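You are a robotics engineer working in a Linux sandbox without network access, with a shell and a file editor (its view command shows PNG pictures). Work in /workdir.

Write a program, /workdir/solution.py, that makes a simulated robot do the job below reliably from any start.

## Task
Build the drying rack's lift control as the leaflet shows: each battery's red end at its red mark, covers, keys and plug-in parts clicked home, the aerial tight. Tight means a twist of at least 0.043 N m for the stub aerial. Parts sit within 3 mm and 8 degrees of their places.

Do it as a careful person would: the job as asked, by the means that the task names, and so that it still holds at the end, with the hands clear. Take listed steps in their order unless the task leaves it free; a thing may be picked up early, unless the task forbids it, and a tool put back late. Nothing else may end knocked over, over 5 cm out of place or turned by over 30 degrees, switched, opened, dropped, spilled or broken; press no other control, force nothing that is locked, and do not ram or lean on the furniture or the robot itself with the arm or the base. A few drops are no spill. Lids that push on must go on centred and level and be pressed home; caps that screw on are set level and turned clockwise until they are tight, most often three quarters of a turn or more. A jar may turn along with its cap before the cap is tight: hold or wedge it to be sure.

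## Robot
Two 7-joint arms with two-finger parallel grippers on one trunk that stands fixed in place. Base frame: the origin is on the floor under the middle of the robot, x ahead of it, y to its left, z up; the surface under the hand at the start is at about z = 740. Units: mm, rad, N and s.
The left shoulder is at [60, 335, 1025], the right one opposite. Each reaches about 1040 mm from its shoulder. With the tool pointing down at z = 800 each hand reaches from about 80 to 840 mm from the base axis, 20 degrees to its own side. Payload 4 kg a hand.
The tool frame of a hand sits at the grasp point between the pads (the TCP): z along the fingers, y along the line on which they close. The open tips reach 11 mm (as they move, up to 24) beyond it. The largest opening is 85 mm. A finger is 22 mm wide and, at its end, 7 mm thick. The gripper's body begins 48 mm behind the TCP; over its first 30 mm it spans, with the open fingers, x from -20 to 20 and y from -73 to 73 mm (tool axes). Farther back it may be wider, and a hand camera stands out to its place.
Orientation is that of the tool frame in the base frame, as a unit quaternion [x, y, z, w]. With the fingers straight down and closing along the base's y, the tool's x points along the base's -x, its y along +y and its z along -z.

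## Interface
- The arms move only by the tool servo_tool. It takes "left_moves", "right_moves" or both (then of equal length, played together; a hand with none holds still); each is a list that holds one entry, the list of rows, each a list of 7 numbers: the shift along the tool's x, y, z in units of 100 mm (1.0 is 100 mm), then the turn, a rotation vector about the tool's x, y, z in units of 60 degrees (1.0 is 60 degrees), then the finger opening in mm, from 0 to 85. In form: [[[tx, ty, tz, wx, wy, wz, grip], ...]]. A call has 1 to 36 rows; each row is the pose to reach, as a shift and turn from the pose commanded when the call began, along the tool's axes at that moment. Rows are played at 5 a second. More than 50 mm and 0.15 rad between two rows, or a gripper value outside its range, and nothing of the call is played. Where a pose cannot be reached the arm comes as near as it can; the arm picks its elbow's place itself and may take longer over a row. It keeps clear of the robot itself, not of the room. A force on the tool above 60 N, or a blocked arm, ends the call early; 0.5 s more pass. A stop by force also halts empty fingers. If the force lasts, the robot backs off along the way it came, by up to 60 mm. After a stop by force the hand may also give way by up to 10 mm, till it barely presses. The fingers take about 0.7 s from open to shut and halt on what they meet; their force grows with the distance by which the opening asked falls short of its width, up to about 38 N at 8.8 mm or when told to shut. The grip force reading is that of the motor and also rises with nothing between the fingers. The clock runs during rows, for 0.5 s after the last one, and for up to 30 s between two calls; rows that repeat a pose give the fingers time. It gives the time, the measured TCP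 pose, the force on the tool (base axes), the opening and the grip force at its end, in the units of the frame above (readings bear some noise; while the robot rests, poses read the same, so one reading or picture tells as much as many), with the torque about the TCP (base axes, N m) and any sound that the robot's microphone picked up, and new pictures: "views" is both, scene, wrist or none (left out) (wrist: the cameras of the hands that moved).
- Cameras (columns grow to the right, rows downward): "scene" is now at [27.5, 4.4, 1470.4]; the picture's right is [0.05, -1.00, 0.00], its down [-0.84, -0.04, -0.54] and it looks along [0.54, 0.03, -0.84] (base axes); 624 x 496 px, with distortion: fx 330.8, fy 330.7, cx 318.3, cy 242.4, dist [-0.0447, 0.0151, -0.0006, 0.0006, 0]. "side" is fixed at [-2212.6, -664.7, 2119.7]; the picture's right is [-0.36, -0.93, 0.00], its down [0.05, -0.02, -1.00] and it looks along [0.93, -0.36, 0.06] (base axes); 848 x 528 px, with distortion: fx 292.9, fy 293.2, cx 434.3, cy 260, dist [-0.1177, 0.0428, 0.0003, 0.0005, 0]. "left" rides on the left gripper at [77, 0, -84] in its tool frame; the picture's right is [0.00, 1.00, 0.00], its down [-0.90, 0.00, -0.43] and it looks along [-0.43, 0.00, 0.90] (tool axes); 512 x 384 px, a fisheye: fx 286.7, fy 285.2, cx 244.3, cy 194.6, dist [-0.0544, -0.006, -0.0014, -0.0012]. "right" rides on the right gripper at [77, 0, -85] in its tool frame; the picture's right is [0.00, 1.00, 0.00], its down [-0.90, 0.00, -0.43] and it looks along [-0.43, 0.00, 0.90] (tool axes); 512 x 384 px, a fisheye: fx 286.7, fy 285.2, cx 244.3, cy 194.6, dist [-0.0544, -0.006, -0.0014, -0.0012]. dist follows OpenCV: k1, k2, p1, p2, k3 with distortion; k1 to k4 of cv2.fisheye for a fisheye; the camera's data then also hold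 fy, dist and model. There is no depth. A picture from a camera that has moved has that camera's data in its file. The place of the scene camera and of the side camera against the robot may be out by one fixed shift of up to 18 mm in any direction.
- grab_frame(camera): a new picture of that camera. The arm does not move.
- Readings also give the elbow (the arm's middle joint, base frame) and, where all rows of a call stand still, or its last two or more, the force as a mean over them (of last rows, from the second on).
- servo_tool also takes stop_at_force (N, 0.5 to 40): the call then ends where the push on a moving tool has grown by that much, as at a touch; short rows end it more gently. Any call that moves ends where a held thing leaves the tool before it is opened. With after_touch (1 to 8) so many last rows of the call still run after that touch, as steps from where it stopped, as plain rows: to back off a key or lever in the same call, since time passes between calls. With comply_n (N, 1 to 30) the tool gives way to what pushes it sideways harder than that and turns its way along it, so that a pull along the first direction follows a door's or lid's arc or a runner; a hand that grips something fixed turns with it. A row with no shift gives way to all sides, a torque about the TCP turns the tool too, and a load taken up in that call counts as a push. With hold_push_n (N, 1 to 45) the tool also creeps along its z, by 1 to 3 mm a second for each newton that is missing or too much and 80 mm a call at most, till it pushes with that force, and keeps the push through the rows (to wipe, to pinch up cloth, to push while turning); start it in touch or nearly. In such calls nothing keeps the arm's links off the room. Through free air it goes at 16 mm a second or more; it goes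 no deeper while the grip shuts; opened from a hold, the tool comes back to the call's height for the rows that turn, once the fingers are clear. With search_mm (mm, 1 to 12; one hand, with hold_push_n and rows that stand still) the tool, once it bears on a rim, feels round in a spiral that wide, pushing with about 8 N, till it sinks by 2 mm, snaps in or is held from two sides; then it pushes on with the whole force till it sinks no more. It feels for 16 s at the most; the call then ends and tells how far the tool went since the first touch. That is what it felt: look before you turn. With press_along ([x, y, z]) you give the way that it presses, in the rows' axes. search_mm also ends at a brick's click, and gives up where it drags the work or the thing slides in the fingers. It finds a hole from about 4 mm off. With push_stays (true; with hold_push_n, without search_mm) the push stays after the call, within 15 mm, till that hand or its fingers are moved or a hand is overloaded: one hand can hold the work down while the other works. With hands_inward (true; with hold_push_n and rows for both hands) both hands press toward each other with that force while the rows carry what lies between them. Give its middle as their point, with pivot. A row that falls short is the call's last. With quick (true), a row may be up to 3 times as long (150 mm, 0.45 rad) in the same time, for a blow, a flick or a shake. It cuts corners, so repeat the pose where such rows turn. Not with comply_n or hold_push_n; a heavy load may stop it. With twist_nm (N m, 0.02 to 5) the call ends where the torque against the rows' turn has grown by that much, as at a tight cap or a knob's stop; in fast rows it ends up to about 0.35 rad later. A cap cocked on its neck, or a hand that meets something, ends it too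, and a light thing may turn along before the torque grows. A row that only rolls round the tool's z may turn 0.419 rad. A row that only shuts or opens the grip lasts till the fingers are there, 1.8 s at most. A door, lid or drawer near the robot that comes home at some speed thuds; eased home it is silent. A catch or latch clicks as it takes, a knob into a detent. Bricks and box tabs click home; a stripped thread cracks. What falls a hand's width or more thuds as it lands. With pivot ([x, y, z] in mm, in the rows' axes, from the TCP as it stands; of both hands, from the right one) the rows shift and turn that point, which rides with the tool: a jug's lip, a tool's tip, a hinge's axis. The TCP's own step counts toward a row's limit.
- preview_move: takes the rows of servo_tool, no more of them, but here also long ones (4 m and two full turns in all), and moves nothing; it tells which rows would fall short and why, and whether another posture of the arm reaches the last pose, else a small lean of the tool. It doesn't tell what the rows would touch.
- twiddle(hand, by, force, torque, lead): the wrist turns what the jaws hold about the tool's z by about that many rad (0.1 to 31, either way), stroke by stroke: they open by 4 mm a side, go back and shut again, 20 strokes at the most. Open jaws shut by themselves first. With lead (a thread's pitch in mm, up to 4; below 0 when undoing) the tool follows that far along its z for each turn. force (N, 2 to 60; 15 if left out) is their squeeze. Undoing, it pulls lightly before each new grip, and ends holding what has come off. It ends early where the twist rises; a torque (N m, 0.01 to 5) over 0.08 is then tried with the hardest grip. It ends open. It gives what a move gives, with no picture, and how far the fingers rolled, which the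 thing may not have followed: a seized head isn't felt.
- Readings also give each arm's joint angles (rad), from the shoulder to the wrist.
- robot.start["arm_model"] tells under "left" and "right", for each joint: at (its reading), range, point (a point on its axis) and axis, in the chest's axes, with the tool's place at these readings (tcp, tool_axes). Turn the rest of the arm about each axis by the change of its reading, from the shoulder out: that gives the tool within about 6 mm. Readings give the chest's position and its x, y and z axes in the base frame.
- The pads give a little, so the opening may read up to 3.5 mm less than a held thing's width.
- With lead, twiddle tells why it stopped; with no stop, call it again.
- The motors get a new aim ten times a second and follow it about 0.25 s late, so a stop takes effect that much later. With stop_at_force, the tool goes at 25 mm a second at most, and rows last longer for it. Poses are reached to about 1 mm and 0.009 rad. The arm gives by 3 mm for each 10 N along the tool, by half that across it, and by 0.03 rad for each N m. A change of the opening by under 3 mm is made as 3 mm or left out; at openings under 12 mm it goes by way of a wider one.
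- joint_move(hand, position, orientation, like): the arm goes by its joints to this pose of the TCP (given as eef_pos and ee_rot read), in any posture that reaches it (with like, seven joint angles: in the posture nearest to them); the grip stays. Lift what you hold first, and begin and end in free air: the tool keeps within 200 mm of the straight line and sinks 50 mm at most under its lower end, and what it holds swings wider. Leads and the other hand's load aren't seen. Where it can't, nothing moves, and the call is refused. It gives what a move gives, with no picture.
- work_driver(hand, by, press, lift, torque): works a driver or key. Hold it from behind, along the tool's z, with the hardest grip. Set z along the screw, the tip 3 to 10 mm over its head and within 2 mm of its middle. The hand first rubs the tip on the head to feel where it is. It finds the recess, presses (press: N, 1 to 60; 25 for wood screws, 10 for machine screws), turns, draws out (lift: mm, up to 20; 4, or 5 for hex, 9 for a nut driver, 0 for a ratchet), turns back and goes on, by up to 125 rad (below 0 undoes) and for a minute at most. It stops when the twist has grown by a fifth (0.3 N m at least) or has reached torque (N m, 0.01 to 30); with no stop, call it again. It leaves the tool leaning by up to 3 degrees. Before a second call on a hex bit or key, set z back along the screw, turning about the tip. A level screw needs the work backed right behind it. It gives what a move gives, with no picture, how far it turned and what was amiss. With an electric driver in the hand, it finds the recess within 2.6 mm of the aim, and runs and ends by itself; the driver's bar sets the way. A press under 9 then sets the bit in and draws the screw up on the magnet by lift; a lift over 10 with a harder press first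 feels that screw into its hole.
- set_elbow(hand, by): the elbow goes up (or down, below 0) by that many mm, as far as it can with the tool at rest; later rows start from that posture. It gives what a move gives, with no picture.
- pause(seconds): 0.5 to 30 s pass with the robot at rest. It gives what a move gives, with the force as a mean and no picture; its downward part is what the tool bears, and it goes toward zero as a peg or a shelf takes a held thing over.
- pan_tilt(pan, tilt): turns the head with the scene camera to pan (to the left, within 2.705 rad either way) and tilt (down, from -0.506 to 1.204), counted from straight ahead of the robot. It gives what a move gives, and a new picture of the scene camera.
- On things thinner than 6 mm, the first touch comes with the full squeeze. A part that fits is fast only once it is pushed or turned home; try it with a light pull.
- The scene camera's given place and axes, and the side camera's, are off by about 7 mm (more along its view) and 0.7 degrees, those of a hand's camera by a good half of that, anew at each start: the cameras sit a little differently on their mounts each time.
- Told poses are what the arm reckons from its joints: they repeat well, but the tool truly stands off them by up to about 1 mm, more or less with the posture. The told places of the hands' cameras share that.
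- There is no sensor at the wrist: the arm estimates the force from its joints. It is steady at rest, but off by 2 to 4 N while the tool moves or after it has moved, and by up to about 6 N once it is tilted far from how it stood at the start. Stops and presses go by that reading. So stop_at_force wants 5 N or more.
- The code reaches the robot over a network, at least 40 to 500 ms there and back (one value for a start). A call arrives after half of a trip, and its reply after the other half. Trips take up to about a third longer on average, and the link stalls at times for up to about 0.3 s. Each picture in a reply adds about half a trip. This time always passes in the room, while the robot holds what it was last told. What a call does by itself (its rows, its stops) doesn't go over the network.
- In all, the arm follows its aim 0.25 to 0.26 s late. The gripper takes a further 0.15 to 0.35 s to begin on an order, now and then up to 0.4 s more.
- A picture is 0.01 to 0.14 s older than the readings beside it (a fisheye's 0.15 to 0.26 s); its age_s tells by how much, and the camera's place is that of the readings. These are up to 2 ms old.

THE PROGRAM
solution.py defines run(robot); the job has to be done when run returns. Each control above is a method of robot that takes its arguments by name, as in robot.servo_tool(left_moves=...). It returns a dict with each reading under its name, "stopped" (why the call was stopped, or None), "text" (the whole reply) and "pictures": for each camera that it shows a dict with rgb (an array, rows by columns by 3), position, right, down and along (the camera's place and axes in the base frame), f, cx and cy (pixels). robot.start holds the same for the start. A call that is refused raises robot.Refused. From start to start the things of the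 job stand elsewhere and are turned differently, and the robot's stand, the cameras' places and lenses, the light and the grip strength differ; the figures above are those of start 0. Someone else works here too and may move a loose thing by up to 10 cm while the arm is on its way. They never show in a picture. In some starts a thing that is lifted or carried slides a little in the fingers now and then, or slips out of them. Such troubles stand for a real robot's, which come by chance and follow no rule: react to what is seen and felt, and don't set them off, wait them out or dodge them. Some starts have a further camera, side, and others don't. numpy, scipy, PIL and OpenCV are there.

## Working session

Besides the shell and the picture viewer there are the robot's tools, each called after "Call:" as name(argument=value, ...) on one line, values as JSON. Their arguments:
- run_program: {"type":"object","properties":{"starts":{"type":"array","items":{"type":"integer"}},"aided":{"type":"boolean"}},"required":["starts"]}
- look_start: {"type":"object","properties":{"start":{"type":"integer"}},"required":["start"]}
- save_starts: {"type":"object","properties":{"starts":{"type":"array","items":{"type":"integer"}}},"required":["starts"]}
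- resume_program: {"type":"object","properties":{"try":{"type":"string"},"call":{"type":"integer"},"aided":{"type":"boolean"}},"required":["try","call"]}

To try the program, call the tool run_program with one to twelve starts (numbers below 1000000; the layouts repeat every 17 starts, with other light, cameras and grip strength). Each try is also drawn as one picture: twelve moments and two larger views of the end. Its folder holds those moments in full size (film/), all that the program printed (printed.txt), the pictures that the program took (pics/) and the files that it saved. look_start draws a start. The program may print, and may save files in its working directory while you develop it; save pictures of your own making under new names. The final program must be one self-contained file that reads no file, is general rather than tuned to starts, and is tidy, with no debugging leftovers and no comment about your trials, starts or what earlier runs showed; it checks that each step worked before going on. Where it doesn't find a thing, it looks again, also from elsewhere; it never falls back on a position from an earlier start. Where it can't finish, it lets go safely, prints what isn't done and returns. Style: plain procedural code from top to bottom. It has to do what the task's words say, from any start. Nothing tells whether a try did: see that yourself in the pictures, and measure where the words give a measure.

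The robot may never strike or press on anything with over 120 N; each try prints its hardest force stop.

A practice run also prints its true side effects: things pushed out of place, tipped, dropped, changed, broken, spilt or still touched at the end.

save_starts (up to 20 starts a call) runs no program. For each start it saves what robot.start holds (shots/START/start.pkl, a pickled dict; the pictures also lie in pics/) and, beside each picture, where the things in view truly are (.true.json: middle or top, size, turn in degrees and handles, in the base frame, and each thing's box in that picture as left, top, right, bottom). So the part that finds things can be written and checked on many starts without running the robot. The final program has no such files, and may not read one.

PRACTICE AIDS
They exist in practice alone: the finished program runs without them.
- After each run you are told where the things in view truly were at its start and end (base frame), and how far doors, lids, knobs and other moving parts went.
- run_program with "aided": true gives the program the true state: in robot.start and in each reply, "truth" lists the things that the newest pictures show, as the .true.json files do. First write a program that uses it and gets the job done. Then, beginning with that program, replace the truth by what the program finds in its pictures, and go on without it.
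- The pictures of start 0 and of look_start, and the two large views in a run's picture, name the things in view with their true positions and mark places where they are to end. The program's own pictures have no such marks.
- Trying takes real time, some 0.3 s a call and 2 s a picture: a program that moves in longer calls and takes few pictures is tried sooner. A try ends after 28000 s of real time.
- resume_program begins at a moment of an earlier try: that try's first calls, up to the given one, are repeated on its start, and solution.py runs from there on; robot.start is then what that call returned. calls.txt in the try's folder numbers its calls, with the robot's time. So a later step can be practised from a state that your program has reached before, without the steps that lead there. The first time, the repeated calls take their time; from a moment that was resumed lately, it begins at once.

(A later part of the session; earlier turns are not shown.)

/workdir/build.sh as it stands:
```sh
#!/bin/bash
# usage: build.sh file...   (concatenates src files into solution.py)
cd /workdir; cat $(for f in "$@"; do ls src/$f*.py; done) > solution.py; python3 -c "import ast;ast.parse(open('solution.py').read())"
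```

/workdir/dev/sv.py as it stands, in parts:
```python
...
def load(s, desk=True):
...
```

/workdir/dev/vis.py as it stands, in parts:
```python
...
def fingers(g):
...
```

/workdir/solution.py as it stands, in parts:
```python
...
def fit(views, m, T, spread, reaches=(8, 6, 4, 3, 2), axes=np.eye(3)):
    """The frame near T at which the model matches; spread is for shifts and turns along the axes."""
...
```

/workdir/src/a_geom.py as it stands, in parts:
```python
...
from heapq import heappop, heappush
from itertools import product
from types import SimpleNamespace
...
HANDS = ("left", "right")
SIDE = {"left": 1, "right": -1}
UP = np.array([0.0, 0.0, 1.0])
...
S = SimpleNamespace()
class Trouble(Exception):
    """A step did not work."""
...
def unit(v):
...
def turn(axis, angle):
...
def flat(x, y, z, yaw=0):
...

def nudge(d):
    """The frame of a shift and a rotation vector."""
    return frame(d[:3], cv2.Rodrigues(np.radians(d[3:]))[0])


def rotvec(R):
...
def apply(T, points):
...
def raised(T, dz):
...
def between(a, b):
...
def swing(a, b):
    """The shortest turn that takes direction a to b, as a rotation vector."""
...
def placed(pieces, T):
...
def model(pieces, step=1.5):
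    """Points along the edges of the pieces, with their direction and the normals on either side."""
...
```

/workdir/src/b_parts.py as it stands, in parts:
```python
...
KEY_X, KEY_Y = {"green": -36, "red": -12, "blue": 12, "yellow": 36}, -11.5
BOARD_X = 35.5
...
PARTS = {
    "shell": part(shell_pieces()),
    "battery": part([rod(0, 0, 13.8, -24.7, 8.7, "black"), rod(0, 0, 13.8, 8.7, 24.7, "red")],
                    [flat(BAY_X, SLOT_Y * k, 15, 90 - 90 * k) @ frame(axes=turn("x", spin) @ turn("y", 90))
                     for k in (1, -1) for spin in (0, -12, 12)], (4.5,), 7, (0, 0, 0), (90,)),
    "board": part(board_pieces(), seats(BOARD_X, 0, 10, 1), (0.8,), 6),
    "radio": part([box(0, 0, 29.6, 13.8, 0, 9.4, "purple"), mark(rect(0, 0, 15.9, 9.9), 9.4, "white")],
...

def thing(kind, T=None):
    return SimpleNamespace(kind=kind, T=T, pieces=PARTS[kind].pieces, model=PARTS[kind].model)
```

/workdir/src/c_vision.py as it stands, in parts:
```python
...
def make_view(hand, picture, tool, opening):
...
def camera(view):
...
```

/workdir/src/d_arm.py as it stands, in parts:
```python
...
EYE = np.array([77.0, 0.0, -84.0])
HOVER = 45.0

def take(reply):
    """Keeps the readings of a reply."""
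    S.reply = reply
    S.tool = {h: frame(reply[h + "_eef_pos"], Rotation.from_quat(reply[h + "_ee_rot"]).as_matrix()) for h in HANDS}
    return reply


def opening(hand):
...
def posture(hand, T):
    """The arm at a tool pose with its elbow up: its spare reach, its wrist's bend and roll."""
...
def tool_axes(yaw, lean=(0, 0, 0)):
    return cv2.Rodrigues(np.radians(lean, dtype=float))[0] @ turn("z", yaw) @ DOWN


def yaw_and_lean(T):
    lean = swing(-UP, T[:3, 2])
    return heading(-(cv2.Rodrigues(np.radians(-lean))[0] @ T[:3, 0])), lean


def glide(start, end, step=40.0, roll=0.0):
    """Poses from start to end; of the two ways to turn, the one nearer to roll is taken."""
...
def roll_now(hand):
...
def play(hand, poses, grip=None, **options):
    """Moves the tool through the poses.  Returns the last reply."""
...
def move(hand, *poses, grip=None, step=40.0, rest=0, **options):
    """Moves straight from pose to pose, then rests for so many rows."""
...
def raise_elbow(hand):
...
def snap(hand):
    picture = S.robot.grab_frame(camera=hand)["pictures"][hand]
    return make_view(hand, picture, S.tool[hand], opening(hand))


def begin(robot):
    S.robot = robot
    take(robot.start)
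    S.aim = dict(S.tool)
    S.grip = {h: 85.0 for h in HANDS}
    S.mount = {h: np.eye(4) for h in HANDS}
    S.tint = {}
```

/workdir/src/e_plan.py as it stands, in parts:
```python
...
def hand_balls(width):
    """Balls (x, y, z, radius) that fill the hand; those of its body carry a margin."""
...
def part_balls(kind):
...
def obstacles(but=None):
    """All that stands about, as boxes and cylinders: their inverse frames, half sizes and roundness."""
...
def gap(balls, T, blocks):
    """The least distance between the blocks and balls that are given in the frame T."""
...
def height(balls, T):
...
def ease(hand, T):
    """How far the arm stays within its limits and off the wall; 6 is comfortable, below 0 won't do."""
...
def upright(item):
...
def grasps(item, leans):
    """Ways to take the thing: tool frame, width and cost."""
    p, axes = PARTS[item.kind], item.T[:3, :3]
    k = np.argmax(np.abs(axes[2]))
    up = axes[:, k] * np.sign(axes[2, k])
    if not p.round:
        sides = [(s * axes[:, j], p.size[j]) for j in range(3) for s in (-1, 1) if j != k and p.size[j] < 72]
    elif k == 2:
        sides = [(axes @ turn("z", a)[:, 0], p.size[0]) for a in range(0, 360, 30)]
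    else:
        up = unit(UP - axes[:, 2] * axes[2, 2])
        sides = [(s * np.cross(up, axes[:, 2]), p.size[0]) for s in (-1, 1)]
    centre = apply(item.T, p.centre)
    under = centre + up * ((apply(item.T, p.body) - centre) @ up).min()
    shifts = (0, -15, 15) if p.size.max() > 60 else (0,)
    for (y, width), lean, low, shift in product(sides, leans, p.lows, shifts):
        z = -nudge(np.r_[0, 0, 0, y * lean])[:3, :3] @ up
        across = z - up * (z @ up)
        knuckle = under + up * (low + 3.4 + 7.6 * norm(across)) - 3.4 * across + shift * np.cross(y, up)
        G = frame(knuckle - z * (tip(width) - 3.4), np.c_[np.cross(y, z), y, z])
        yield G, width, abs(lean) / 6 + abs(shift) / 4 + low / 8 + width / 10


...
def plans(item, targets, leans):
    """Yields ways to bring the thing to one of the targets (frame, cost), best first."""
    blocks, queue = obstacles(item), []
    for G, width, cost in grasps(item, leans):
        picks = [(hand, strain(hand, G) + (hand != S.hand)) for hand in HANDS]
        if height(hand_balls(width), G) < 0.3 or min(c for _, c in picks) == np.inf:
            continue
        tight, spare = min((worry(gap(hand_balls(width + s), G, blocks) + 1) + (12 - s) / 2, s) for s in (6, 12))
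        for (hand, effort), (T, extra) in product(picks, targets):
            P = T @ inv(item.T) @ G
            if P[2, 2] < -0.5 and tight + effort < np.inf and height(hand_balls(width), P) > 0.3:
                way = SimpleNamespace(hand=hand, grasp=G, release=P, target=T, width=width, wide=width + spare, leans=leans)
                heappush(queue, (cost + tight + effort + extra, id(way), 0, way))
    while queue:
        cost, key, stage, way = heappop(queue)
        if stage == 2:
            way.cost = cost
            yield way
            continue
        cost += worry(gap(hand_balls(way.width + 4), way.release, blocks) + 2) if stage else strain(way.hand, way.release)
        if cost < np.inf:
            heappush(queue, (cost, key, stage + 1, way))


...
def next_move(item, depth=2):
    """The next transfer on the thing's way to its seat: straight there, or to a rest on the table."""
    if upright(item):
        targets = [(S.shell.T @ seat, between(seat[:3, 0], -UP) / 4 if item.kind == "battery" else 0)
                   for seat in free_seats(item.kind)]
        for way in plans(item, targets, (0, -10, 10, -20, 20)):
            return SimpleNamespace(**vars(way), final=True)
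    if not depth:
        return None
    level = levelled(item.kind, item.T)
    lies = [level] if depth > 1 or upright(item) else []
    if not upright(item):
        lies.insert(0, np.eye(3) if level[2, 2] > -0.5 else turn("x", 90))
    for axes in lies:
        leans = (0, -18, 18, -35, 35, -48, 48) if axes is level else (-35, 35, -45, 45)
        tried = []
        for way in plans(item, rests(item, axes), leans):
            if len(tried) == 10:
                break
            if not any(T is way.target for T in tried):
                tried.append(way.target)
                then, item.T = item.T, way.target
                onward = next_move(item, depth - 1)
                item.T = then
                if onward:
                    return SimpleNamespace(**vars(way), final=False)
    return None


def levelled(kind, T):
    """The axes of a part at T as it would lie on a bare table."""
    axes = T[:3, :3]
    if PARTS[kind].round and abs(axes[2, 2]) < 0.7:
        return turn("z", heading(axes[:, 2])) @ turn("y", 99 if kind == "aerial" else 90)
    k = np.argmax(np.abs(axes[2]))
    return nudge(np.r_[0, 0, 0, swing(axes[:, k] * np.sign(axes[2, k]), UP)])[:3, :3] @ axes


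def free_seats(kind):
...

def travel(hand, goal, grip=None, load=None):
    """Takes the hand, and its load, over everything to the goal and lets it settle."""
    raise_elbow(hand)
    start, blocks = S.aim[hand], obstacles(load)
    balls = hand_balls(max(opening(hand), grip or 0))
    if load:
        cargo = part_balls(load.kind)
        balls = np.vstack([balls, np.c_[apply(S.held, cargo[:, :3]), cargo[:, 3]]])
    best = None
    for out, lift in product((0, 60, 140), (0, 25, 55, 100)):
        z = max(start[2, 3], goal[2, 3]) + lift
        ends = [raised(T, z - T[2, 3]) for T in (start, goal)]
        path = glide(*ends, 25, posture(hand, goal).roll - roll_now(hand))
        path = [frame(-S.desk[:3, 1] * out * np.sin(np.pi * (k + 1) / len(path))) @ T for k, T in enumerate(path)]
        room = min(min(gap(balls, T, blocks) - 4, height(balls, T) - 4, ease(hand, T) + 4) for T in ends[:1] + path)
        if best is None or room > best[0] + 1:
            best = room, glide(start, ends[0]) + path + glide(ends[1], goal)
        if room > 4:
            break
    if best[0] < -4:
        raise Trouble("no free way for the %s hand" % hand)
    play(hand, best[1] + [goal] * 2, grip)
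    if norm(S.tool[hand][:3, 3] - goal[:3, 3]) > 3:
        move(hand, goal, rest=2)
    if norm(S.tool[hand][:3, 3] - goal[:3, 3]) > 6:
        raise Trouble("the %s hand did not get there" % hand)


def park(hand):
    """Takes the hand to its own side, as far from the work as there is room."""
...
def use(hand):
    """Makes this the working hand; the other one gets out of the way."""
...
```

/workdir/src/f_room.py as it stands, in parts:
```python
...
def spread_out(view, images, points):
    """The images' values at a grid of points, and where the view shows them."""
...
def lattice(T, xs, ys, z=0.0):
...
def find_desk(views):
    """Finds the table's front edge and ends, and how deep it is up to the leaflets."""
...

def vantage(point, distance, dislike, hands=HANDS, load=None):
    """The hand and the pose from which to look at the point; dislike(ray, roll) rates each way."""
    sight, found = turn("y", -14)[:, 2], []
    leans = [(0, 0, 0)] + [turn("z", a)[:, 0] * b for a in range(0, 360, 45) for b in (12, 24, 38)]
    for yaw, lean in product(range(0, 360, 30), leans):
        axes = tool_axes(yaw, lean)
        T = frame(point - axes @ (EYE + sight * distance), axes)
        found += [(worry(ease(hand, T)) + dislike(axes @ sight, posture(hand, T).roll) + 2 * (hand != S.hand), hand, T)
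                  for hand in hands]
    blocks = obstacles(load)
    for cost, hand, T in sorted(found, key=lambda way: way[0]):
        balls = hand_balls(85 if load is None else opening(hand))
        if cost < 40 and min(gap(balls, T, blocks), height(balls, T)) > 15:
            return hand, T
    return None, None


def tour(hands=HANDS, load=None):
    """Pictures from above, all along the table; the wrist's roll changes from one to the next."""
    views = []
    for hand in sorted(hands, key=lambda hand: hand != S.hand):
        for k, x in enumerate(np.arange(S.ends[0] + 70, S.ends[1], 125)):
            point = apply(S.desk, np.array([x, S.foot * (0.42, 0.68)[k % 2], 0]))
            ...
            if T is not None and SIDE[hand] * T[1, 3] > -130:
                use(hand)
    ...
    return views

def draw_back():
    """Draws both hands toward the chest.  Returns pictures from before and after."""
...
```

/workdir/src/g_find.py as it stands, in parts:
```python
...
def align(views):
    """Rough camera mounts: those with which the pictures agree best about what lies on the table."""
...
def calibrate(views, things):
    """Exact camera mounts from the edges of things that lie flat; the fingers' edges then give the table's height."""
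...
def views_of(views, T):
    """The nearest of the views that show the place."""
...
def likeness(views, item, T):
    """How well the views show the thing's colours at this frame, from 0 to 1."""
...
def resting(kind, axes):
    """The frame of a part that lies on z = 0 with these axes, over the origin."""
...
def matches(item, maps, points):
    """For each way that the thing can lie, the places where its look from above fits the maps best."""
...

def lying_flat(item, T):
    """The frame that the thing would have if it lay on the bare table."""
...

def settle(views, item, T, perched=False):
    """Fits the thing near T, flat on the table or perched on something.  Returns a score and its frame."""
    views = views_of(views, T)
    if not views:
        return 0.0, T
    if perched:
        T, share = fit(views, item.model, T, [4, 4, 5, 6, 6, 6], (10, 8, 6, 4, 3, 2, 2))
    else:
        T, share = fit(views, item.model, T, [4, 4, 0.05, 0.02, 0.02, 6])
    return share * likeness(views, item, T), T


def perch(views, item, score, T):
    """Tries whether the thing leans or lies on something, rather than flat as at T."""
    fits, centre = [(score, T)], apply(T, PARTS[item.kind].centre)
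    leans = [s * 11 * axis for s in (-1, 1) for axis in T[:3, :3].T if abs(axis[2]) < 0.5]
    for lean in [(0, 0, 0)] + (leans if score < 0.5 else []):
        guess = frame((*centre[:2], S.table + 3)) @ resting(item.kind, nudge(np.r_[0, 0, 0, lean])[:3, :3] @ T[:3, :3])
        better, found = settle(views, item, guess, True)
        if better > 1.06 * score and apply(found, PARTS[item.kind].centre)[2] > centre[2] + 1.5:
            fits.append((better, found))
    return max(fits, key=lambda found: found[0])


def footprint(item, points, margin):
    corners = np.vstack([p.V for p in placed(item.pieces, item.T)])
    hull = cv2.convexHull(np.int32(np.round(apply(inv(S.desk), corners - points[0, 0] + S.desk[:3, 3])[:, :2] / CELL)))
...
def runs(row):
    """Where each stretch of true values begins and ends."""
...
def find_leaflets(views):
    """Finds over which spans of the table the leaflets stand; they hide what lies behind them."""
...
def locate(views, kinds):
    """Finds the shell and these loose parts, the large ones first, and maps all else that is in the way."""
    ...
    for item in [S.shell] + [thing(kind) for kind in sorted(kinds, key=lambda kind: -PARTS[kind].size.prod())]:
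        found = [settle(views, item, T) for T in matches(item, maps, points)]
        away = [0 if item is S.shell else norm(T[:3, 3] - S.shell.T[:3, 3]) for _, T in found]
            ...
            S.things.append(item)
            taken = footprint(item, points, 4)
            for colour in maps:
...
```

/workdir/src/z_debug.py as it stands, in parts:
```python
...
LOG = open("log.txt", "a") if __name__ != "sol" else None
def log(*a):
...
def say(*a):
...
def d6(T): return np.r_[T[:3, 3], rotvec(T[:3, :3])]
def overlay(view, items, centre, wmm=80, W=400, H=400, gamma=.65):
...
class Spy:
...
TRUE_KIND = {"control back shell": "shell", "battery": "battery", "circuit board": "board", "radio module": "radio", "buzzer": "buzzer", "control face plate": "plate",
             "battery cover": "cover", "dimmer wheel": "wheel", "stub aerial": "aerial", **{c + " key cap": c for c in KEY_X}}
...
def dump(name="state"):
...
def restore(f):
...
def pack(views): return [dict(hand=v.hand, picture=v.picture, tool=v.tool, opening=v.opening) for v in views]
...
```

```bash
cd /workdir; cp -r src src_old1
python3 - <<'EOF'
import re
def sub(f, a, b, n=1):
    s=open(f).read(); assert s.count(a)>=1,(f,a); open(f,'w').write(s.replace(a,b) if n==0 else s.replace(a,b,n))
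# parts
sub('src/b_parts.py','seats(BOARD_X, 0, 10, 1), (0.8,), 6)','seats(BOARD_X, 0, 10, 1), (-0.2,), 6)')
sub('src/b_parts.py','''def thing(kind, T=None):
    return SimpleNamespace(kind=kind, T=T, pieces=PARTS[kind].pieces, model=PARTS[kind].model)''','''ORDER = ("battery", "battery", "board", "buzzer", "radio", "cover", "plate", "aerial", "wheel",
         "green", "yellow", "red", "blue")


def thing(kind, T=None):
    return SimpleNamespace(kind=kind, T=T, pieces=PARTS[kind].pieces, model=PARTS[kind].model)


def centre_of(item):
    return apply(item.T, PARTS[item.kind].centre)''')
sub('src/b_parts.py','}\n\n\nORDER','}\nORDER')
# arm
sub('src/d_arm.py','''    S.reply = reply
    S.tool =''','''    S.reply = reply
    S.clicks += any(line.startswith("heard") and "snap" in line for line in reply["text"].split("\\n"))
    S.tool =''')
sub('src/d_arm.py','''    return make_view(hand, picture, S.tool[hand], opening(hand))
''','''    view = make_view(hand, picture, S.tool[hand], opening(hand))
    view.screens += S.leaflets
    return view
''')
sub('src/d_arm.py','''    S.robot = robot
    take(robot.start)
''','''    S.robot, S.clicks, S.table = robot, 0, TABLE
    take(robot.start)
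''')
sub('src/d_arm.py','''    S.tint = {}
''','''    S.tint, S.hand, S.load, S.held = {}, None, None, None
    S.shell, S.todo, S.taken, S.things, S.leaflets = thing("shell"), list(ORDER), [], [], []
''')
sub('src/d_arm.py','HOVER = 45.0','TABLE, HOVER = 740.0, 45.0')
# plan
sub('src/e_plan.py','if height(hand_balls(width), G) < 0.3 or','if height(hand_balls(width), G) < -0.5 or')
sub('src/e_plan.py','height(hand_balls(width), P) > 0.3:','height(hand_balls(width), P) > -0.5:')
sub('src/e_plan.py',', wide=width + spare, leans=leans)',', wide=width + spare)')
sub('src/e_plan.py','''def travel(hand, goal, grip=None, load=None):''','''def travel(hand, goal, grip=None):''')
sub('src/e_plan.py','''    start, blocks = S.aim[hand], obstacles(load)
    balls = hand_balls(max(opening(hand), grip or 0))
    if load:
        cargo = part_balls(load.kind)''','''    start, blocks = S.aim[hand], obstacles(S.load)
    balls = hand_balls(max(opening(hand), grip or 0))
    if S.load:
        cargo = part_balls(S.load.kind)''')
sub('src/e_plan.py','''        for way in plans(item, targets, (0, -10, 10, -20, 20)):''','''        for way in plans(item, targets, (0,) if item.kind == "aerial" else (0, -10, 10, -20, 20)):''')
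sub('src/e_plan.py','centre = apply(item.T, p.centre)\n    under','centre = centre_of(item)\n    under')
# room
sub('src/f_room.py','def vantage(point, distance, dislike, hands=HANDS, load=None):','def vantage(point, distance, dislike, hands=HANDS):')
sub('src/f_room.py','''    blocks = obstacles(load)
    for cost, hand, T in sorted(found, key=lambda way: way[0]):
        balls = hand_balls(85 if load is None else opening(hand))
''','''    balls, blocks = hand_balls(85), obstacles()
    for cost, hand, T in sorted(found, key=lambda way: way[0]):
''')
s=open('src/f_room.py').read()
a=s.index('def tour('); b=s.index('def draw_back')
s=s[:a]+'''def look_from(hand, T):
    use(hand)
    travel(hand, T, grip=85)
    return snap(hand)


def tour():
    """Pictures from above, all along the table; the wrist's roll changes from one to the next."""
    stations = [(x, S.foot * (0.42, 0.68)[k % 2], 0) for k, x in enumerate(np.arange(S.ends[0] + 70, S.ends[1], 125))]
    stations = apply(S.desk, np.array([(S.ends[0] + 40, S.foot * 0.85, 0)] + stations))
    views = []
    for hand in sorted(HANDS, key=lambda hand: hand != S.hand):
        for point, wish in zip(stations, cycle((250, 110))):
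            _, T = vantage(point, 270, lambda ray, roll: between(ray, -UP) ** 2 / 25 + abs(roll - wish) / 8, [hand])
            if T is not None and SIDE[hand] * T[1, 3] > -130:
                views.append(look_from(hand, T))
    return views


'''+s[b:]+"\n"
open('src/f_room.py','w').write(s)
sub('src/a_geom.py','from itertools import product','from itertools import cycle, product')
EOF
python3 - <<'EOF'
s=open('/workdir/src/g_find.py').read()
a=s.index('def lying_flat'); b=s.index('def footprint')
s=s[:a]+'''def settle(views, item, T, perched=False):
    """Fits the thing near T, at the same height and tilt unless it is perched.  Returns a score and its frame."""
    views = views_of(views, T)
    if not views:
        return 0.0, T
    if perched:
        T, share = fit(views, item.model, T, [4, 4, 5, 6, 6, 6], (10, 8, 6, 4, 3, 2, 2))
    else:
        T, share = fit(views, item.model, T, [4, 4, 0.05, 0.02, 0.02, 6])
    return share * likeness(views, item, T), T


def perch(views, item, score, T, guesses=()):
    """Tries whether the thing leans or lies on something, rather than flat as at T."""
    fits, centre = [(score, T)], apply(T, PARTS[item.kind].centre)
    leans = [s * 11 * axis for s in (-1, 1) for axis in T[:3, :3].T if abs(axis[2]) < 0.5]
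    guesses = [*guesses] + [frame((*centre[:2], S.table + 3)) @ resting(item.kind, tilted(lean) @ T[:3, :3])
                            for lean in [(0, 0, 0)] + (leans if score < 0.5 else [])]
    for guess in guesses:
        better, found = settle(views, item, guess, True)
        if better > 1.06 * score and apply(found, PARTS[item.kind].centre)[2] > centre[2] + 1.5:
            fits.append((better, found))
    return max(fits, key=lambda found: found[0])


'''+s[b:]
a=s.index('        found = [settle(views, item, T) for T in matches'); b=s.index('            taken = footprint')
s=s[:a]+'''        found = [settle(views, item, T) for T in matches(item, maps, points)] or [(0, np.eye(4))]
        doubts = [1 if item is S.shell else 1 + (norm(T[:3, 3] - S.shell.T[:3, 3]) / 600) ** 4 for _, T in found]
        (score, T), doubt = max(zip(found, doubts), key=lambda pair: pair[0][0] / pair[1])
        if 0 < score < 0.7 and item is not S.shell:
            score, T = perch(views, item, score, T)
        log("  locate", item.kind, "%.2f" % score, d6(T))  #D
        if score / doubt > 0.12:
            item.T = T
            S.things.append(item)
'''+s[b:]
s+='''

def first_look():
    """Finds the table, calibrates the cameras on the large parts and then finds all the parts."""
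    first = draw_back()
    find_desk(first)
    views = tour()
    align(views)
    S.leaflets = S.fixtures
    locate(views, ("plate", "cover"))
    calibrate(views, S.things)
    find_desk(first + views)
    find_leaflets(views)
    locate(views, S.todo)


def dimple(views, T):
    """How much darker the middle of a key's lower face looks than its rim; undecided if no view shows that face."""
    steps = np.arange(-6, 6.1, 1.5)
    ring = np.maximum(*np.abs(np.meshgrid(steps, steps)))
    total, weights = 0.12 * 0.02, 0.02
    for view in views:
        (light,), seen = spread_out(view, [np.log(view.image.sum(2) + 10)], lattice(T, steps, steps))
        weight = seen.all() * max(unit(T[:3, 3] - camera(view)[:3, 3]) @ T[:3, 2], 0) ** 3
        total, weights = total + weight * (np.median(light[ring == 4.5]) - light[ring < 2].mean()), weights + weight
    return total / weights


def socket_down(views, item):
    """A key's frame, or that frame turned over, whichever has the socket in its lower face."""
    over = item.T @ frame(UP * PARTS[item.kind].size[2], turn("x", 180))
    log("  dimple", item.kind, "%.2f %.2f" % (dimple(views, item.T), dimple(views, over)))  #D
    return max(item.T, over, key=lambda T: dimple(views, T))


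def inspect(item):
    """Looks at the thing from two sides, close by, and fits it anew."""
    centre, size = centre_of(item), PARTS[item.kind].size
    along = item.T[:3, np.argmax(size)] if abs(item.T[2, np.argmax(size)]) < 0.7 else S.desk[:3, 0]
    slant = along * [1, 1, 0] * (1.1 if item.kind in KEY_X else 0.5)
    views = []
    for wish in (slant - UP, -slant - UP):
        hand, T = vantage(centre, 145 + size.max() / 4, lambda ray, roll: between(ray, wish) / 2.5)
        if hand:
            views.append(look_from(hand, T))
    lying = frame((*centre[:2], S.table)) @ resting(item.kind, levelled(item.kind, item.T))
    score, T = perch(views, item, *settle(views, item, lying), [item.T])
    seen("inspect", views, item, T, score)  #D
    if score < 0.15:
        raise Trouble("the %s is not where it was" % item.kind)
    item.T = T
    if item.kind in KEY_X:
        item.T = socket_down(views, item)


def relocate(view, item, limit):
    """Fits the thing anew just before it is touched; it may be off by so much."""
    score, T = settle([view], item, item.T)
    seen("relocate", [view], item, T, score)  #D
    if score < 0.15 or norm(apply(T, PARTS[item.kind].centre) - centre_of(item)) > limit:
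        raise Trouble("the %s is not where it was" % item.kind)
    item.T = T
'''
open('/workdir/src/g_find.py','w').write(s)
def sub(f, a, b):
    s=open(f).read(); assert a in s,(f,a); open(f,'w').write(s.replace(a,b))
sub('/workdir/src/a_geom.py','''def nudge(d):
    """The frame of a shift and a rotation vector."""
    return frame(d[:3], cv2.Rodrigues(np.radians(d[3:]))[0])
''','''def tilted(vector):
    """The axes after a turn by this rotation vector."""
    return cv2.Rodrigues(np.radians(vector, dtype=float))[0]


def nudge(d):
    """The frame of a shift and a rotation vector."""
    return frame(d[:3], tilted(d[3:]))
''')
sub('/workdir/src/d_arm.py','cv2.Rodrigues(np.radians(lean, dtype=float))[0] @','tilted(lean) @')
sub('/workdir/src/d_arm.py','cv2.Rodrigues(np.radians(-lean))[0] @','tilted(-lean) @')
sub('/workdir/src/e_plan.py','-nudge(np.r_[0, 0, 0, y * lean])[:3, :3] @ up','-tilted(y * lean) @ up')
sub('/workdir/src/e_plan.py','nudge(np.r_[0, 0, 0, swing(axes[:, k] * np.sign(axes[2, k]), UP)])[:3, :3] @ axes','tilted(swing(axes[:, k] * np.sign(axes[2, k]), UP)) @ axes')
EOF
cat > src/h_job.py <<'EOF'


# ---------------------------------------------------------------- handling

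def lower(hand, goal, force, step=2.0):
    """Lowers the tool toward the goal until it meets that force.  Returns how far above the goal it is."""
    stopped = move(hand, goal, step=step, stop_at_force=force)["stopped"]
    short = S.tool[hand][2, 3] - goal[2, 3]
    if stopped:
        S.aim[hand] = raised(goal, short)
    elif short > 2:
        move(hand, raised(goal, short))
    return short


def let_go(hand, spare, lift):
    move(hand, S.aim[hand], grip=opening(hand) + spare, rest=3)
    S.load = None
    move(hand, raised(S.aim[hand], lift), step=12, rest=2)


def pick(item, way):
    """Looks at the thing from above its grasp, takes it and lifts it."""
    hand, before = way.hand, item.T
    use(hand)
    travel(hand, raised(way.grasp, HOVER), grip=way.wide)
    view = snap(hand)
    relocate(view, item, 4)
    if item.kind in KEY_X and upright(item) and socket_down([view], item) is not item.T:
        raise Trouble("the %s key stands on its head" % item.kind)
    goal = item.T @ inv(before) @ way.grasp
    move(hand, raised(goal, 22), step=15)
    if lower(hand, goal, 12, step=4) > 2.5:
        raise Trouble("the fingers met something at the %s" % item.kind)
    move(hand, S.aim[hand], grip=0, rest=5)
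    if abs(opening(hand) - way.width) > 2.5:
        let_go(hand, way.wide - opening(hand), HOVER)
        raise Trouble("the fingers missed the %s" % item.kind)
    S.load, S.held = item, frame((inv(S.tool[hand]) @ goal)[:3, 3] * [1, 0, 1]) @ inv(goal) @ item.T
    move(hand, raised(S.aim[hand], 30), step=10)


def carry(hand, target, clearance):
    """Brings the load over the target and sees how it sits in the fingers.  Returns that view."""
    item = S.load
    check_grip(hand)
    travel(hand, raised(target @ inv(S.held), clearance))
    check_grip(hand)
    view = snap(hand)
    T, share = fit([view], item.model, view.tool @ S.held, [1, .3, .4, .5, 1, .5], (6, 4, 3, 2), view.tool[:3, :3])
    seen("hold", [view], item, T, share, view.tool @ S.held)  #D
    S.held = inv(view.tool) @ T
    view.screens += placed(item.pieces, T)
    return view


def check_grip(hand):
    if opening(hand) < 6:
        item, S.load = S.load, None
        raise Trouble("the %s slipped out" % item.kind)


def lay_down(hand, target):
    item = S.load
    carry(hand, target, 30)
    goal = target @ inv(S.held)
    move(hand, raised(goal, 8), step=10)
    if lower(hand, raised(goal, -0.7), 12, step=1.5) > 4:
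        raise Trouble("something lies where the %s was to go" % item.kind)
    check_grip(hand)
    item.T = frame((*(S.tool[hand] @ S.held)[:2, 3], target[2, 3]), target[:3, :3])
    let_go(hand, 10, HOVER + 10)


def engage(hand, target):
    """Sets the held part on its seat; where it meets a rim it tries the likeliest spot next."""
    goal, entry = target @ inv(S.held), PARTS[S.load.kind].entry
    grid = np.stack(np.meshgrid(*[np.arange(-3, 3.1, 0.25)] * 2), -1)
    belief = np.exp(-norm(grid, axis=2) / 0.6)
    for _ in range(16):
        aim = frame((*grid[np.unravel_index(cv2.GaussianBlur(belief, (0, 0), 2).argmax(), belief.shape)], 0)) @ goal
        move(hand, raised(aim, entry + 3), step=6)
        lower(hand, raised(aim, -8), 8, step=1.5)
        check_grip(hand)
        miss = S.tool[hand][:3, 3] - goal[:3, 3]
        log("  engage", S.load.kind, aim[:2, 3] - goal[:2, 3], miss, S.clicks)  #D
        if miss[2] < entry - 2 or S.clicks:
            return
        belief *= 1 - 0.85 * np.exp(-(norm(grid - miss[:2], axis=2) / 0.7) ** 4)
        move(hand, raised(S.aim[hand], 3))
    raise Trouble("the %s does not go in" % S.load.kind)


def press(hand, force):
    lower(hand, raised(S.aim[hand], -10 - force), force)


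def press_home(hand, item, width):
    """Presses on the part with the finger tips.  Returns whether it clicked, or a loose fit is down."""
    balls, axes, centre = hand_balls(width), S.aim[hand][:3, :3], centre_of(item)
    tips = balls[:, :3] @ axes.T - UP * balls[:, 3:]
    top = np.r_[centre[:2], apply(item.T, PARTS[item.kind].body)[:, 2].max()]
    goal = frame(top - tips[tips[:, 2] < tips[:, 2].min() + 0.5].mean(0), axes)
    move(hand, raised(goal, 12), grip=width, step=8, rest=2)
    for preload, force in ((0, 25), (0, 38), (5, 40)):
        if preload:
            move(hand, raised(S.aim[hand], -preload), step=2, rest=1)
        press(hand, force)
        above = S.tool[hand][2, 3] - goal[2, 3]
        log("  thumb", item.kind, force, S.tool[hand][:3, 3] - goal[:3, 3], S.clicks)  #D
        home = S.clicks or (item.kind in ("battery", "board") and above < 1.5)
        if home:
            break
    move(hand, raised(goal, 35), step=12)
    return home


def sweep(hand, place):
    """The tool's yaws over the place, from which and to which it is free to roll clockwise."""
    blocks = obstacles(S.load)
    yaws = posture(hand, frame(place, tool_axes(0))).roll
    yaws = np.arange(290, 69, -10) - yaws
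    room = np.array([min(gap(hand_balls(30), T, blocks) + 6, ease(hand, T) + 6)
                     for T in (frame(place, tool_axes(yaw)) for yaw in yaws)])
    a, b = max(runs(room >= min(8, np.sort(room)[-5])), key=np.ptp)
    log("  sweep", room, a, b)  #D
    return yaws[a], yaws[min(b - 1, a + 18)]


def screw(hand, item, seat):
    """Turns the aerial down stroke by stroke.  Returns whether the twist rose twice in a row."""
    reach = S.tool[hand][2, 3] - S.shell.T[2, 3] - seat[2, 3] - 1.5
    first, last = sweep(hand, S.tool[hand][:3, 3])
    stopped = False
    for _ in range(30):
        by, torque = (0.5, 0.075) if stopped else (np.radians(first - last), 0.05)
        reply = take(S.robot.twiddle(hand=hand, by=float(by), force=20, torque=torque, lead=1.5))
        S.load, S.aim[hand], S.grip[hand] = None, S.tool[hand], 30.0
        if stopped and "twist" in (reply["stopped"] or ""):
            return True
        stopped = "twist" in (reply["stopped"] or "")
        view = snap(hand)
        view.screens += placed(item.pieces, S.shell.T @ seat)
        relocate(view, S.shell, 10)
        place = (S.shell.T @ seat)[:3, 3] + UP * reach
        start = frame(place, tool_axes(first))
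        play(hand, glide(S.aim[hand], start, roll=posture(hand, start).roll - roll_now(hand)) + [start] * 2)
        raise_elbow(hand)
    return False


def insert(item, way):
    """Sets the held part on its seat and drives it home.  Returns whether it is home."""
    hand, kind, seats = way.hand, item.kind, free_seats(item.kind)
    seat = min(seats, key=lambda seat: norm(S.shell.T @ seat - way.target))
    if kind == "aerial":
        first, _ = sweep(hand, way.release[:3, 3])
        seat = seat @ flat(0, 0, 0, first - yaw_and_lean(S.shell.T @ seat @ inv(S.held))[0])
    relocate(carry(hand, S.shell.T @ seat, PARTS[kind].entry + 22), S.shell, 8)
    S.clicks = 0
    engage(hand, S.shell.T @ seat)
    if kind == "aerial":
        home = screw(hand, item, seat)
    else:
        if not S.clicks:
            press(hand, 20)
        log("  press", kind, S.tool[hand][:3, 3] - (S.shell.T @ seat @ inv(S.held))[:3, 3], S.clicks)  #D
        home = S.clicks
    let_go(hand, 4.5, 40)
    view = snap(hand)
    whole = SimpleNamespace(kind="shell", T=S.shell.T, pieces=S.shell.pieces + placed(item.pieces, seat))
    whole.model = model(whole.pieces, 2.5)
    relocate(view, whole, 12)
    S.shell.T, item.T = whole.T, whole.T @ seat
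    relocate(view, item, 3)
    if not (home or kind != "aerial" and press_home(hand, item, max(way.width - 13, 0))):
        return False
    S.shell.pieces, S.shell.model = whole.pieces, whole.model
    S.things.remove(item)
    S.taken.append((kind, seat[1, 3]))
    return True


def bring_home(kind):
    """Takes a part of this kind to its seat, by way of the table if it has to be turned or gripped anew."""
    item = next((item for item in S.things if item.kind == kind), None)
    if item is None:
        raise Trouble("the %s is not to be seen" % kind)
    inspect(item)
    for _ in range(6):
        way = next_move(item)
        if way is None:
            raise Trouble("there is no way to take the %s" % kind)
        say(kind, way.hand, way.final, round(way.cost, 1), d6(way.grasp)[:3], "lean %.0f" % norm(yaw_and_lean(way.grasp)[1]), "call", S.robot.n)  #D
        pick(item, way)
        if not way.final:
            lay_down(way.hand, way.target)
        elif insert(item, way):
            return
        else:
            inspect(item)
    raise Trouble("the %s does not go home" % kind)


def back_off():
    """Lifts the working hand clear and puts its load back where it came from."""
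    hand = S.hand
    move(hand, raised(S.aim[hand], np.clip(S.table + 130 - S.aim[hand][2, 3], 0, 70)), step=15)
    if S.load:
        lay_down(hand, S.load.T)


def build_in(kind):
    """Builds one part in; after a mishap it looks over the whole table again and tries once more."""
    for attempt in range(6):
        try:
            if attempt:
                back_off()
                locate(tour(), S.todo)
            return bring_home(kind)
        except Trouble as trouble:
            print("Trying again, as %s." % trouble)
            log("TROUBLE", trouble)  #D
    raise Trouble("the %s could not be built in" % kind)


def run(robot):
    begin(robot)
    try:
        first_look()
        while S.todo:
            mark_step()  #D
            build_in(S.todo[0])
            S.todo.pop(0)
        print("The lift control is built.")
    except (Trouble, robot.Refused) as trouble:
        print("Stopped, as %s.  Not built in: %s." % (trouble, ", ".join(S.todo)))
    try:
        back_off()
        park(S.hand)
    except (Trouble, robot.Refused) as trouble:
        print("The hands are not clear, as %s." % trouble)
EOF
python3 - <<'EOF'
s=open('/workdir/src/z_debug.py').read()
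s+='''
def true_error(item, T):
    L = [t for t in (S.robot.truth or []) if TRUE_KIND.get(t["name"]) == item.kind]
    if not L: return ""
    p = PARTS[item.kind]; c = apply(T, (p.low + p.high) / 2); t = min(L, key=lambda t: norm(c - t["centre"]))
    return "ERR %s tilt %s" % (np.round(c - t["centre"], 1), t["tilt"])
def seen(tag, views, item, T, score, before=None):
    before = item.T if before is None else before; c = PARTS[item.kind].centre
    R = views[0].tool[:3, :3] if tag == "hold" else np.eye(3)
    log(" ", tag, item.kind, "%.2f" % score, "shift", (apply(T, c) - apply(before, c)) @ R, "turn", rotvec(T[:3, :3] @ before[:3, :3].T) @ R, "z %.1f" % (T[2, 3] - S.table), true_error(item, T))
    if not views or not LOG: return
    name = "%03d_%s_%s" % (S.robot.n, tag, item.kind)
    cv2.imwrite(name + ".jpg", grid([overlay(v, [(item.model, T)], apply(T, c), max(70, PARTS[item.kind].size.max() * 1.3), 400, 320) for v in views], len(views)))
    pickle.dump(dict(views=pack(views), screens=[v.screens for v in views], kind=item.kind, T=T, before=before, mount=S.mount, tint=S.tint, table=S.table, truth=S.robot.truth, todo=S.todo, taken=S.taken), open(name + ".pkl", "wb"))
def mark_step():
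    log("STEP", S.todo[0], S.robot.n); dump("state%02d" % (len(ORDER) - len(S.todo)))
_run = run
def run(robot):
    t0 = time.process_time()
    try: _run(Spy(robot))
    finally: dump(); say("calls", S.robot.n, "clock", S.reply["clock"], "cpu %.0f" % (time.process_time() - t0))
'''
open('/workdir/src/z_debug.py','w').write(s)
EOF
cat > dev/t18.py <<'EOF'
from sol import *
class R: n=0; truth=None
for s in map(int,sys.argv[1:]):
    restore('st%d.pkl'%s); S.robot=R; S.load=None; S.hand='right'; out=[]; S.taken=[]
    for kind in ORDER:
        L=[t for t in S.things if t.kind==kind]
        if not L: out.append(kind+' MISSING'); continue
        item=L[0]; o=[]; t0=time.time()
        for k in range(4):
            way=next_move(item)
            if not way: o.append('NONE'); break
            o.append('%s%.0f/%.0f'%(way.hand[0],way.cost,norm(yaw_and_lean(way.grasp)[1]))); S.hand=way.hand
            if way.final: break
            item.T=way.target
        if kind=='aerial' and way:
            S.load=item; log_=log; log=lambda *a:0; import sol; sol.log=log; a,b=sweep(way.hand,way.release[:3,3]); S.load=None; o.append('sw%d'%(a-b))
        out.append(kind[:3]+' '+','.join(o)+(' %.0fs'%(time.time()-t0) if time.time()-t0>2 else ''))
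        seat=inv(S.shell.T)@way.target if way else free_seats(kind)[0]
        S.things.remove(item); seat=min(free_seats(kind),key=lambda q:norm(q-seat)); S.taken.append((kind,seat[1,3])); S.shell.pieces=S.shell.pieces+placed(item.pieces,seat)
    print(s,s%17,' | '.join(out),flush=True)
EOF
cd dev; export OMP_NUM_THREADS=1 OPENBLAS_NUM_THREADS=1; (python3 t18.py 0 18 19 3 21 5 23 24 25 > /tmp/a.txt 2>&1 &  python3 t18.py 26 27 28 12 30 31 32 33 > /tmp/b.txt 2>&1; wait); cat /tmp/a.txt /tmp/b.txt
```

```text
0 0 bat l3/0 | bat l16/10 | boa l9/0 | buz l3/0 | rad r10/20 | cov r10/0 | pla r7/0 | aer r3/9,r17/44,l3/0,sw180 | whe r3/0 | gre l4/0,l12/35,l5/0 | yel r11/35,r4/0 | red r6/18,r10/35,r6/0 | blu r10/35,r4/0
18 1 bat l5/0 | bat l11/10 | boa l9/0 | buz l2/0 | rad l8/20 | cov r9/0 | pla r7/0 | aer r6/9,r12/44,r3/0,sw180 | whe l5/10 | gre l24/35,l5/0 | yel r4/0,r11/35,r4/0 | red r3/0,l23/35,l6/0 | blu r8/18,r11/35,r4/0
19 2 bat l3/0 | bat l11/10 | boa r10/0 | buz r4/0 | rad r9/20 | cov r7/0 | pla r7/0 | aer r4/9,r17/44,r2/0,sw180 | whe r2/0 | gre r6/18,l29/35,r5/0 | yel r3/0,l26/35,r5/0 | red r21/35,l14/35,r7/0 | blu l4/0,l16/35,r5/0
3 3 bat l10/1 | bat l7/0 | boa NONE | buz r5/11 | rad l10/20 | cov r9/0 | pla r7/0 | aer r4/9,r14/44,l3/0,sw180 | whe l4/0 | gre r6/0,r12/35,l5/0 | yel r14/35,r5/0 | red r13/35,r6/0 | blu l7/18,l13/35,r5/0
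21 4 bat l26/36,l2/0 | bat l19/22 | boa l9/5 | buz l4/0 | rad l9/0 | cov r12/20 | pla r7/0 | aer r4/9,r12/44,r3/0,sw180 | whe r2/0 | gre r4/0,r11/35,r4/0 | yel r18/35,r4/0 | red r19/35,r6/0 | blu r12/35,r4/0
5 5 bat l4/0 | bat l19/8 | boa l9/4 | buz r3/0 | rad l11/10 | cov r8/0 | pla r7/0 | aer r14/44,r2/0,sw180 | whe r3/0 | gre r14/35,r4/0 | yel r18/35,r4/0 | red r14/35,r6/0 | blu r3/0,r13/35,r4/0
23 6 bat l3/0 | bat l13/2 | boa l19/7 | buz l3/0 | rad l9/0 | cov l9/10 | pla l7/0 | aer r4/9,r10/44,l3/0,sw180 | whe l3/0 | gre l11/35,l4/0 | yel r5/0,r9/35,r4/0 | red r3/0,r9/35,r6/0 | blu r3/0,r9/35,r5/0
24 7 bat l3/0 | bat l23/8 | boa NONE | buz l2/0 | rad l8/20 | cov l10/10 | pla r10/0 | aer r11/44,l3/0,sw179 | whe l2/0 | gre l3/0,l10/35,l6/0 | yel l13/35,l5/0 | red l11/35,l7/0 | blu r11/35,l6/0
25 8 bat l5/18 | bat l17/15 | boa r10/5 | buz l6/10 | radio MISSING | cov r10/10 | pla r7/0 | aer l16/54,l3/0,sw179 | whe r5/10 | gre r4/0,r13/45,r4/0 | yel l28/45,r5/0 | red r19/35,r6/0 | blu r14/35,r4/0
26 9 bat l10/2 | bat l16/13 | boa l9/6 | buz l6/10 | rad l11/10 | cov l12/20 | pla l8/10 | aer l11/44,l2/0,sw180 | whe l7/20 | gre r12/35,l5/0 | yel l7/18,l11/35,l4/0 | red l7/0,l19/35,l6/0 | blu r6/0,r11/35,l5/0
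27 10 bat l5/0 | bat l9/18 | boa l11/10 | buz l3/0 | rad l9/0 | cov l9/10 | pla l7/0 | aer r12/44,l3/0,sw179 | whe l8/20 | gre l3/0,l11/35,l5/0 | yel l16/35,l4/0 | red l10/35,r13/35,l7/0 | blu r12/35,l5/0
28 11 bat NONE | bat l11/0 | boa NONE | buz r3/0 | rad r8/20 | cov r7/0 | pla r7/0 | aer l17/44,r3/0,sw180 | whe r2/0 | gre l15/36,r5/0 | yel r6/18,r18/35,r4/0 | red r16/35,r6/0 | blu r3/0,r15/45,r4/0
12 12 bat l3/0 | bat l21/20 | boa l13/7 | buz l5/13 | rad l11/20 | cov r12/20 | pla r10/20 | aer r11/44,l3/0,sw180 | whe r6/10 | gre r3/0,r10/35,l5/0 | yel r11/35,r6/10 | red l29/45,l6/0 | blu r5/0,r10/35,l7/10
30 13 bat l3/0 | bat l12/20 | boa l9/5 | buz l4/10 | rad l8/2 | cov l8/10 | pla l7/0 | aer r12/44,l3/0,sw180 | whe l3/0 | gre r5/0,r10/35,l5/0 | yel l3/0,l10/35,l4/0 | red r5/0,r9/35,l7/0 | blu NONE
31 14 bat l3/0 | bat l12/4 | boa l17/10 | buz l2/0 | radio MISSING | cov r11/10 | pla r7/0 | aer r13/44,r3/0,sw180 | whe r2/0 | gre r3/0,r12/35,r4/0 | yel r7/18,r12/35,r4/0 | red r12/35,r6/0 | blu l4/0,l11/35,r5/0
32 15 bat l9/12 | bat NONE | boa l9/1 | buz l2/0 | rad l9/20 | cov r10/10 | pla r8/0 | aer r4/9,r10/44,l3/0,sw179 | whe r7/10 | gre r4/0,r10/35,l5/0 | yel r5/0,r10/35,l5/0 | red r5/0,l16/35,l6/0 | blu l4/0,l17/35,l4/0
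33 16 bat l3/0 | bat l13/1 | boa l9/0 | buz l2/0 | rad l10/10 | cov l11/20 | pla l8/0 | aer l4/9,l10/44,l2/0,sw180 | whe r4/0 | gre r11/35,r5/0 | yel r11/35,r4/0 | red l4/0,l13/35,l6/0 | blu r11/35,r4/0
```

```bash
cd /workdir; sed -i 's/^\(\s*\)seen("/\1show("/' src/g_find.py src/h_job.py; sed -i 's/^def seen(/def show(/' src/z_debug.py; grep -n 'show(' src/*.py | cut -c1-120; ./build.sh a_ b_ c_ d_ e_ f_ g_ h_ z_; wc solution.py
```

```text
src/g_find.py:267:    show("inspect", views, item, T, score)  #D
src/g_find.py:278:    show("relocate", [view], item, T, score)  #D
src/h_job.py:51:    show("hold", [view], item, T, share, view.tool @ S.held)  #D
src/z_debug.py:93:def show(tag, views, item, T, score, before=None):
 1459  9392 67342 solution.py
```

Call:
run_program(starts=[0], aided=true)

```text
start 0: the program ran to its end; ended at 1145 s after 494 calls; force stops 0; side effects: none; picture: runs/026_start0/film.png
truly, at the start (base frame, mm): control back shell middle [583.0, 55.0, 748.0], turned -52.0 degrees; battery middle [371.0, 180.0, 747.0], turned 112.0 degrees; battery middle [501.0, 151.0, 747.0], turned 48.0 degrees; circuit board middle [327.0, 49.0, 753.0], turned -59.0 degrees; radio module middle [442.0, -130.0, 745.0], turned -6.0 degrees; buzzer middle [385.0, -53.0, 745.0], turned 7.0 degrees; control face plate middle [486.0, -63.0, 749.0], turned -39.0 degrees; battery cover middle [743.0, -134.0, 749.0], turned 75.0 degrees; dimmer wheel middle [598.0, -154.0, 747.0], turned 104.0 degrees; stub aerial middle [642.0, -104.0, 748.0], turned 97.0 degrees; green key cap middle [455.0, 63.0, 748.0], turned 70.0 degrees; red key cap middle [715.0, -35.0, 748.0], turned 31.0 degrees; blue key cap middle [541.0, -172.0, 748.0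], turned -97.0 degrees; yellow key cap middle [564.0, -251.0, 748.0], turned -38.0 degrees; control leaflet middle [678.0, 140.0, 887.0], turned -45.0 degrees; battery rest middle [444.0, 189.0, 743.0], turned -45.0 degrees
truly, at the end (base frame, mm): control back shell middle [584.0, 56.0, 748.0], turned -51.0 degrees; battery middle [373.0, 180.0, 747.0], turned 107.0 degrees; battery middle [534.0, 99.0, 755.0], turned 128.0 degrees; circuit board middle [327.0, 49.0, 753.0], turned -59.0 degrees; radio module middle [442.0, -130.0, 745.0], turned -6.0 degrees; buzzer middle [385.0, -53.0, 745.0], turned 7.0 degrees; control face plate middle [486.0, -63.0, 749.0], turned -39.0 degrees; battery cover middle [743.0, -134.0, 749.0], turned 75.0 degrees; dimmer wheel middle [598.0, -154.0, 747.0], turned 104.0 degrees; stub aerial middle [642.0, -104.0, 748.0], turned 97.0 degrees; green key cap middle [455.0, 63.0, 748.0], turned 70.0 degrees; red key cap middle [715.0, -35.0, 748.0], turned 31.0 degrees; blue key cap middle [541.0, -172.0, 748.0], turned -97.0 degrees; yellow key cap middle [564.0, -251.0, 748.0], turned -38.0 degrees; battery rest middle [444.0, 189.0, 743.0], turned -45.0 degrees; board rest middle [377.0, 108.0, 744.0], turned -42.0 degrees
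Trying again, as the battery is not where it was.
battery left True 5.3 [462.2  117.81 769.36] lean 1 call 78
Trying again, as the battery is not where it was.
battery left True 3.5 [370.95 179.26 767.67] lean 0 call 131
Trying again, as the battery does not go in.
battery left True 3.5 [371.25 179.19 767.67] lean 0 call 230
Trying again, as the battery does not go in.
battery left True 3.5 [371.59 178.38 767.67] lean 0 call 328
Trying again, as the battery does not go in.
battery left True 3.5 [372.55 178.28 767.67] lean 0 call 428
Trying again, as the battery does not go in.
Stopped, as the battery could not be built in.  Not built in: battery, battery, board, buzzer, radio, cover, plate, aerial, wheel, green, yellow, red, blue.
calls 494 clock 1144.5 cpu 114
```

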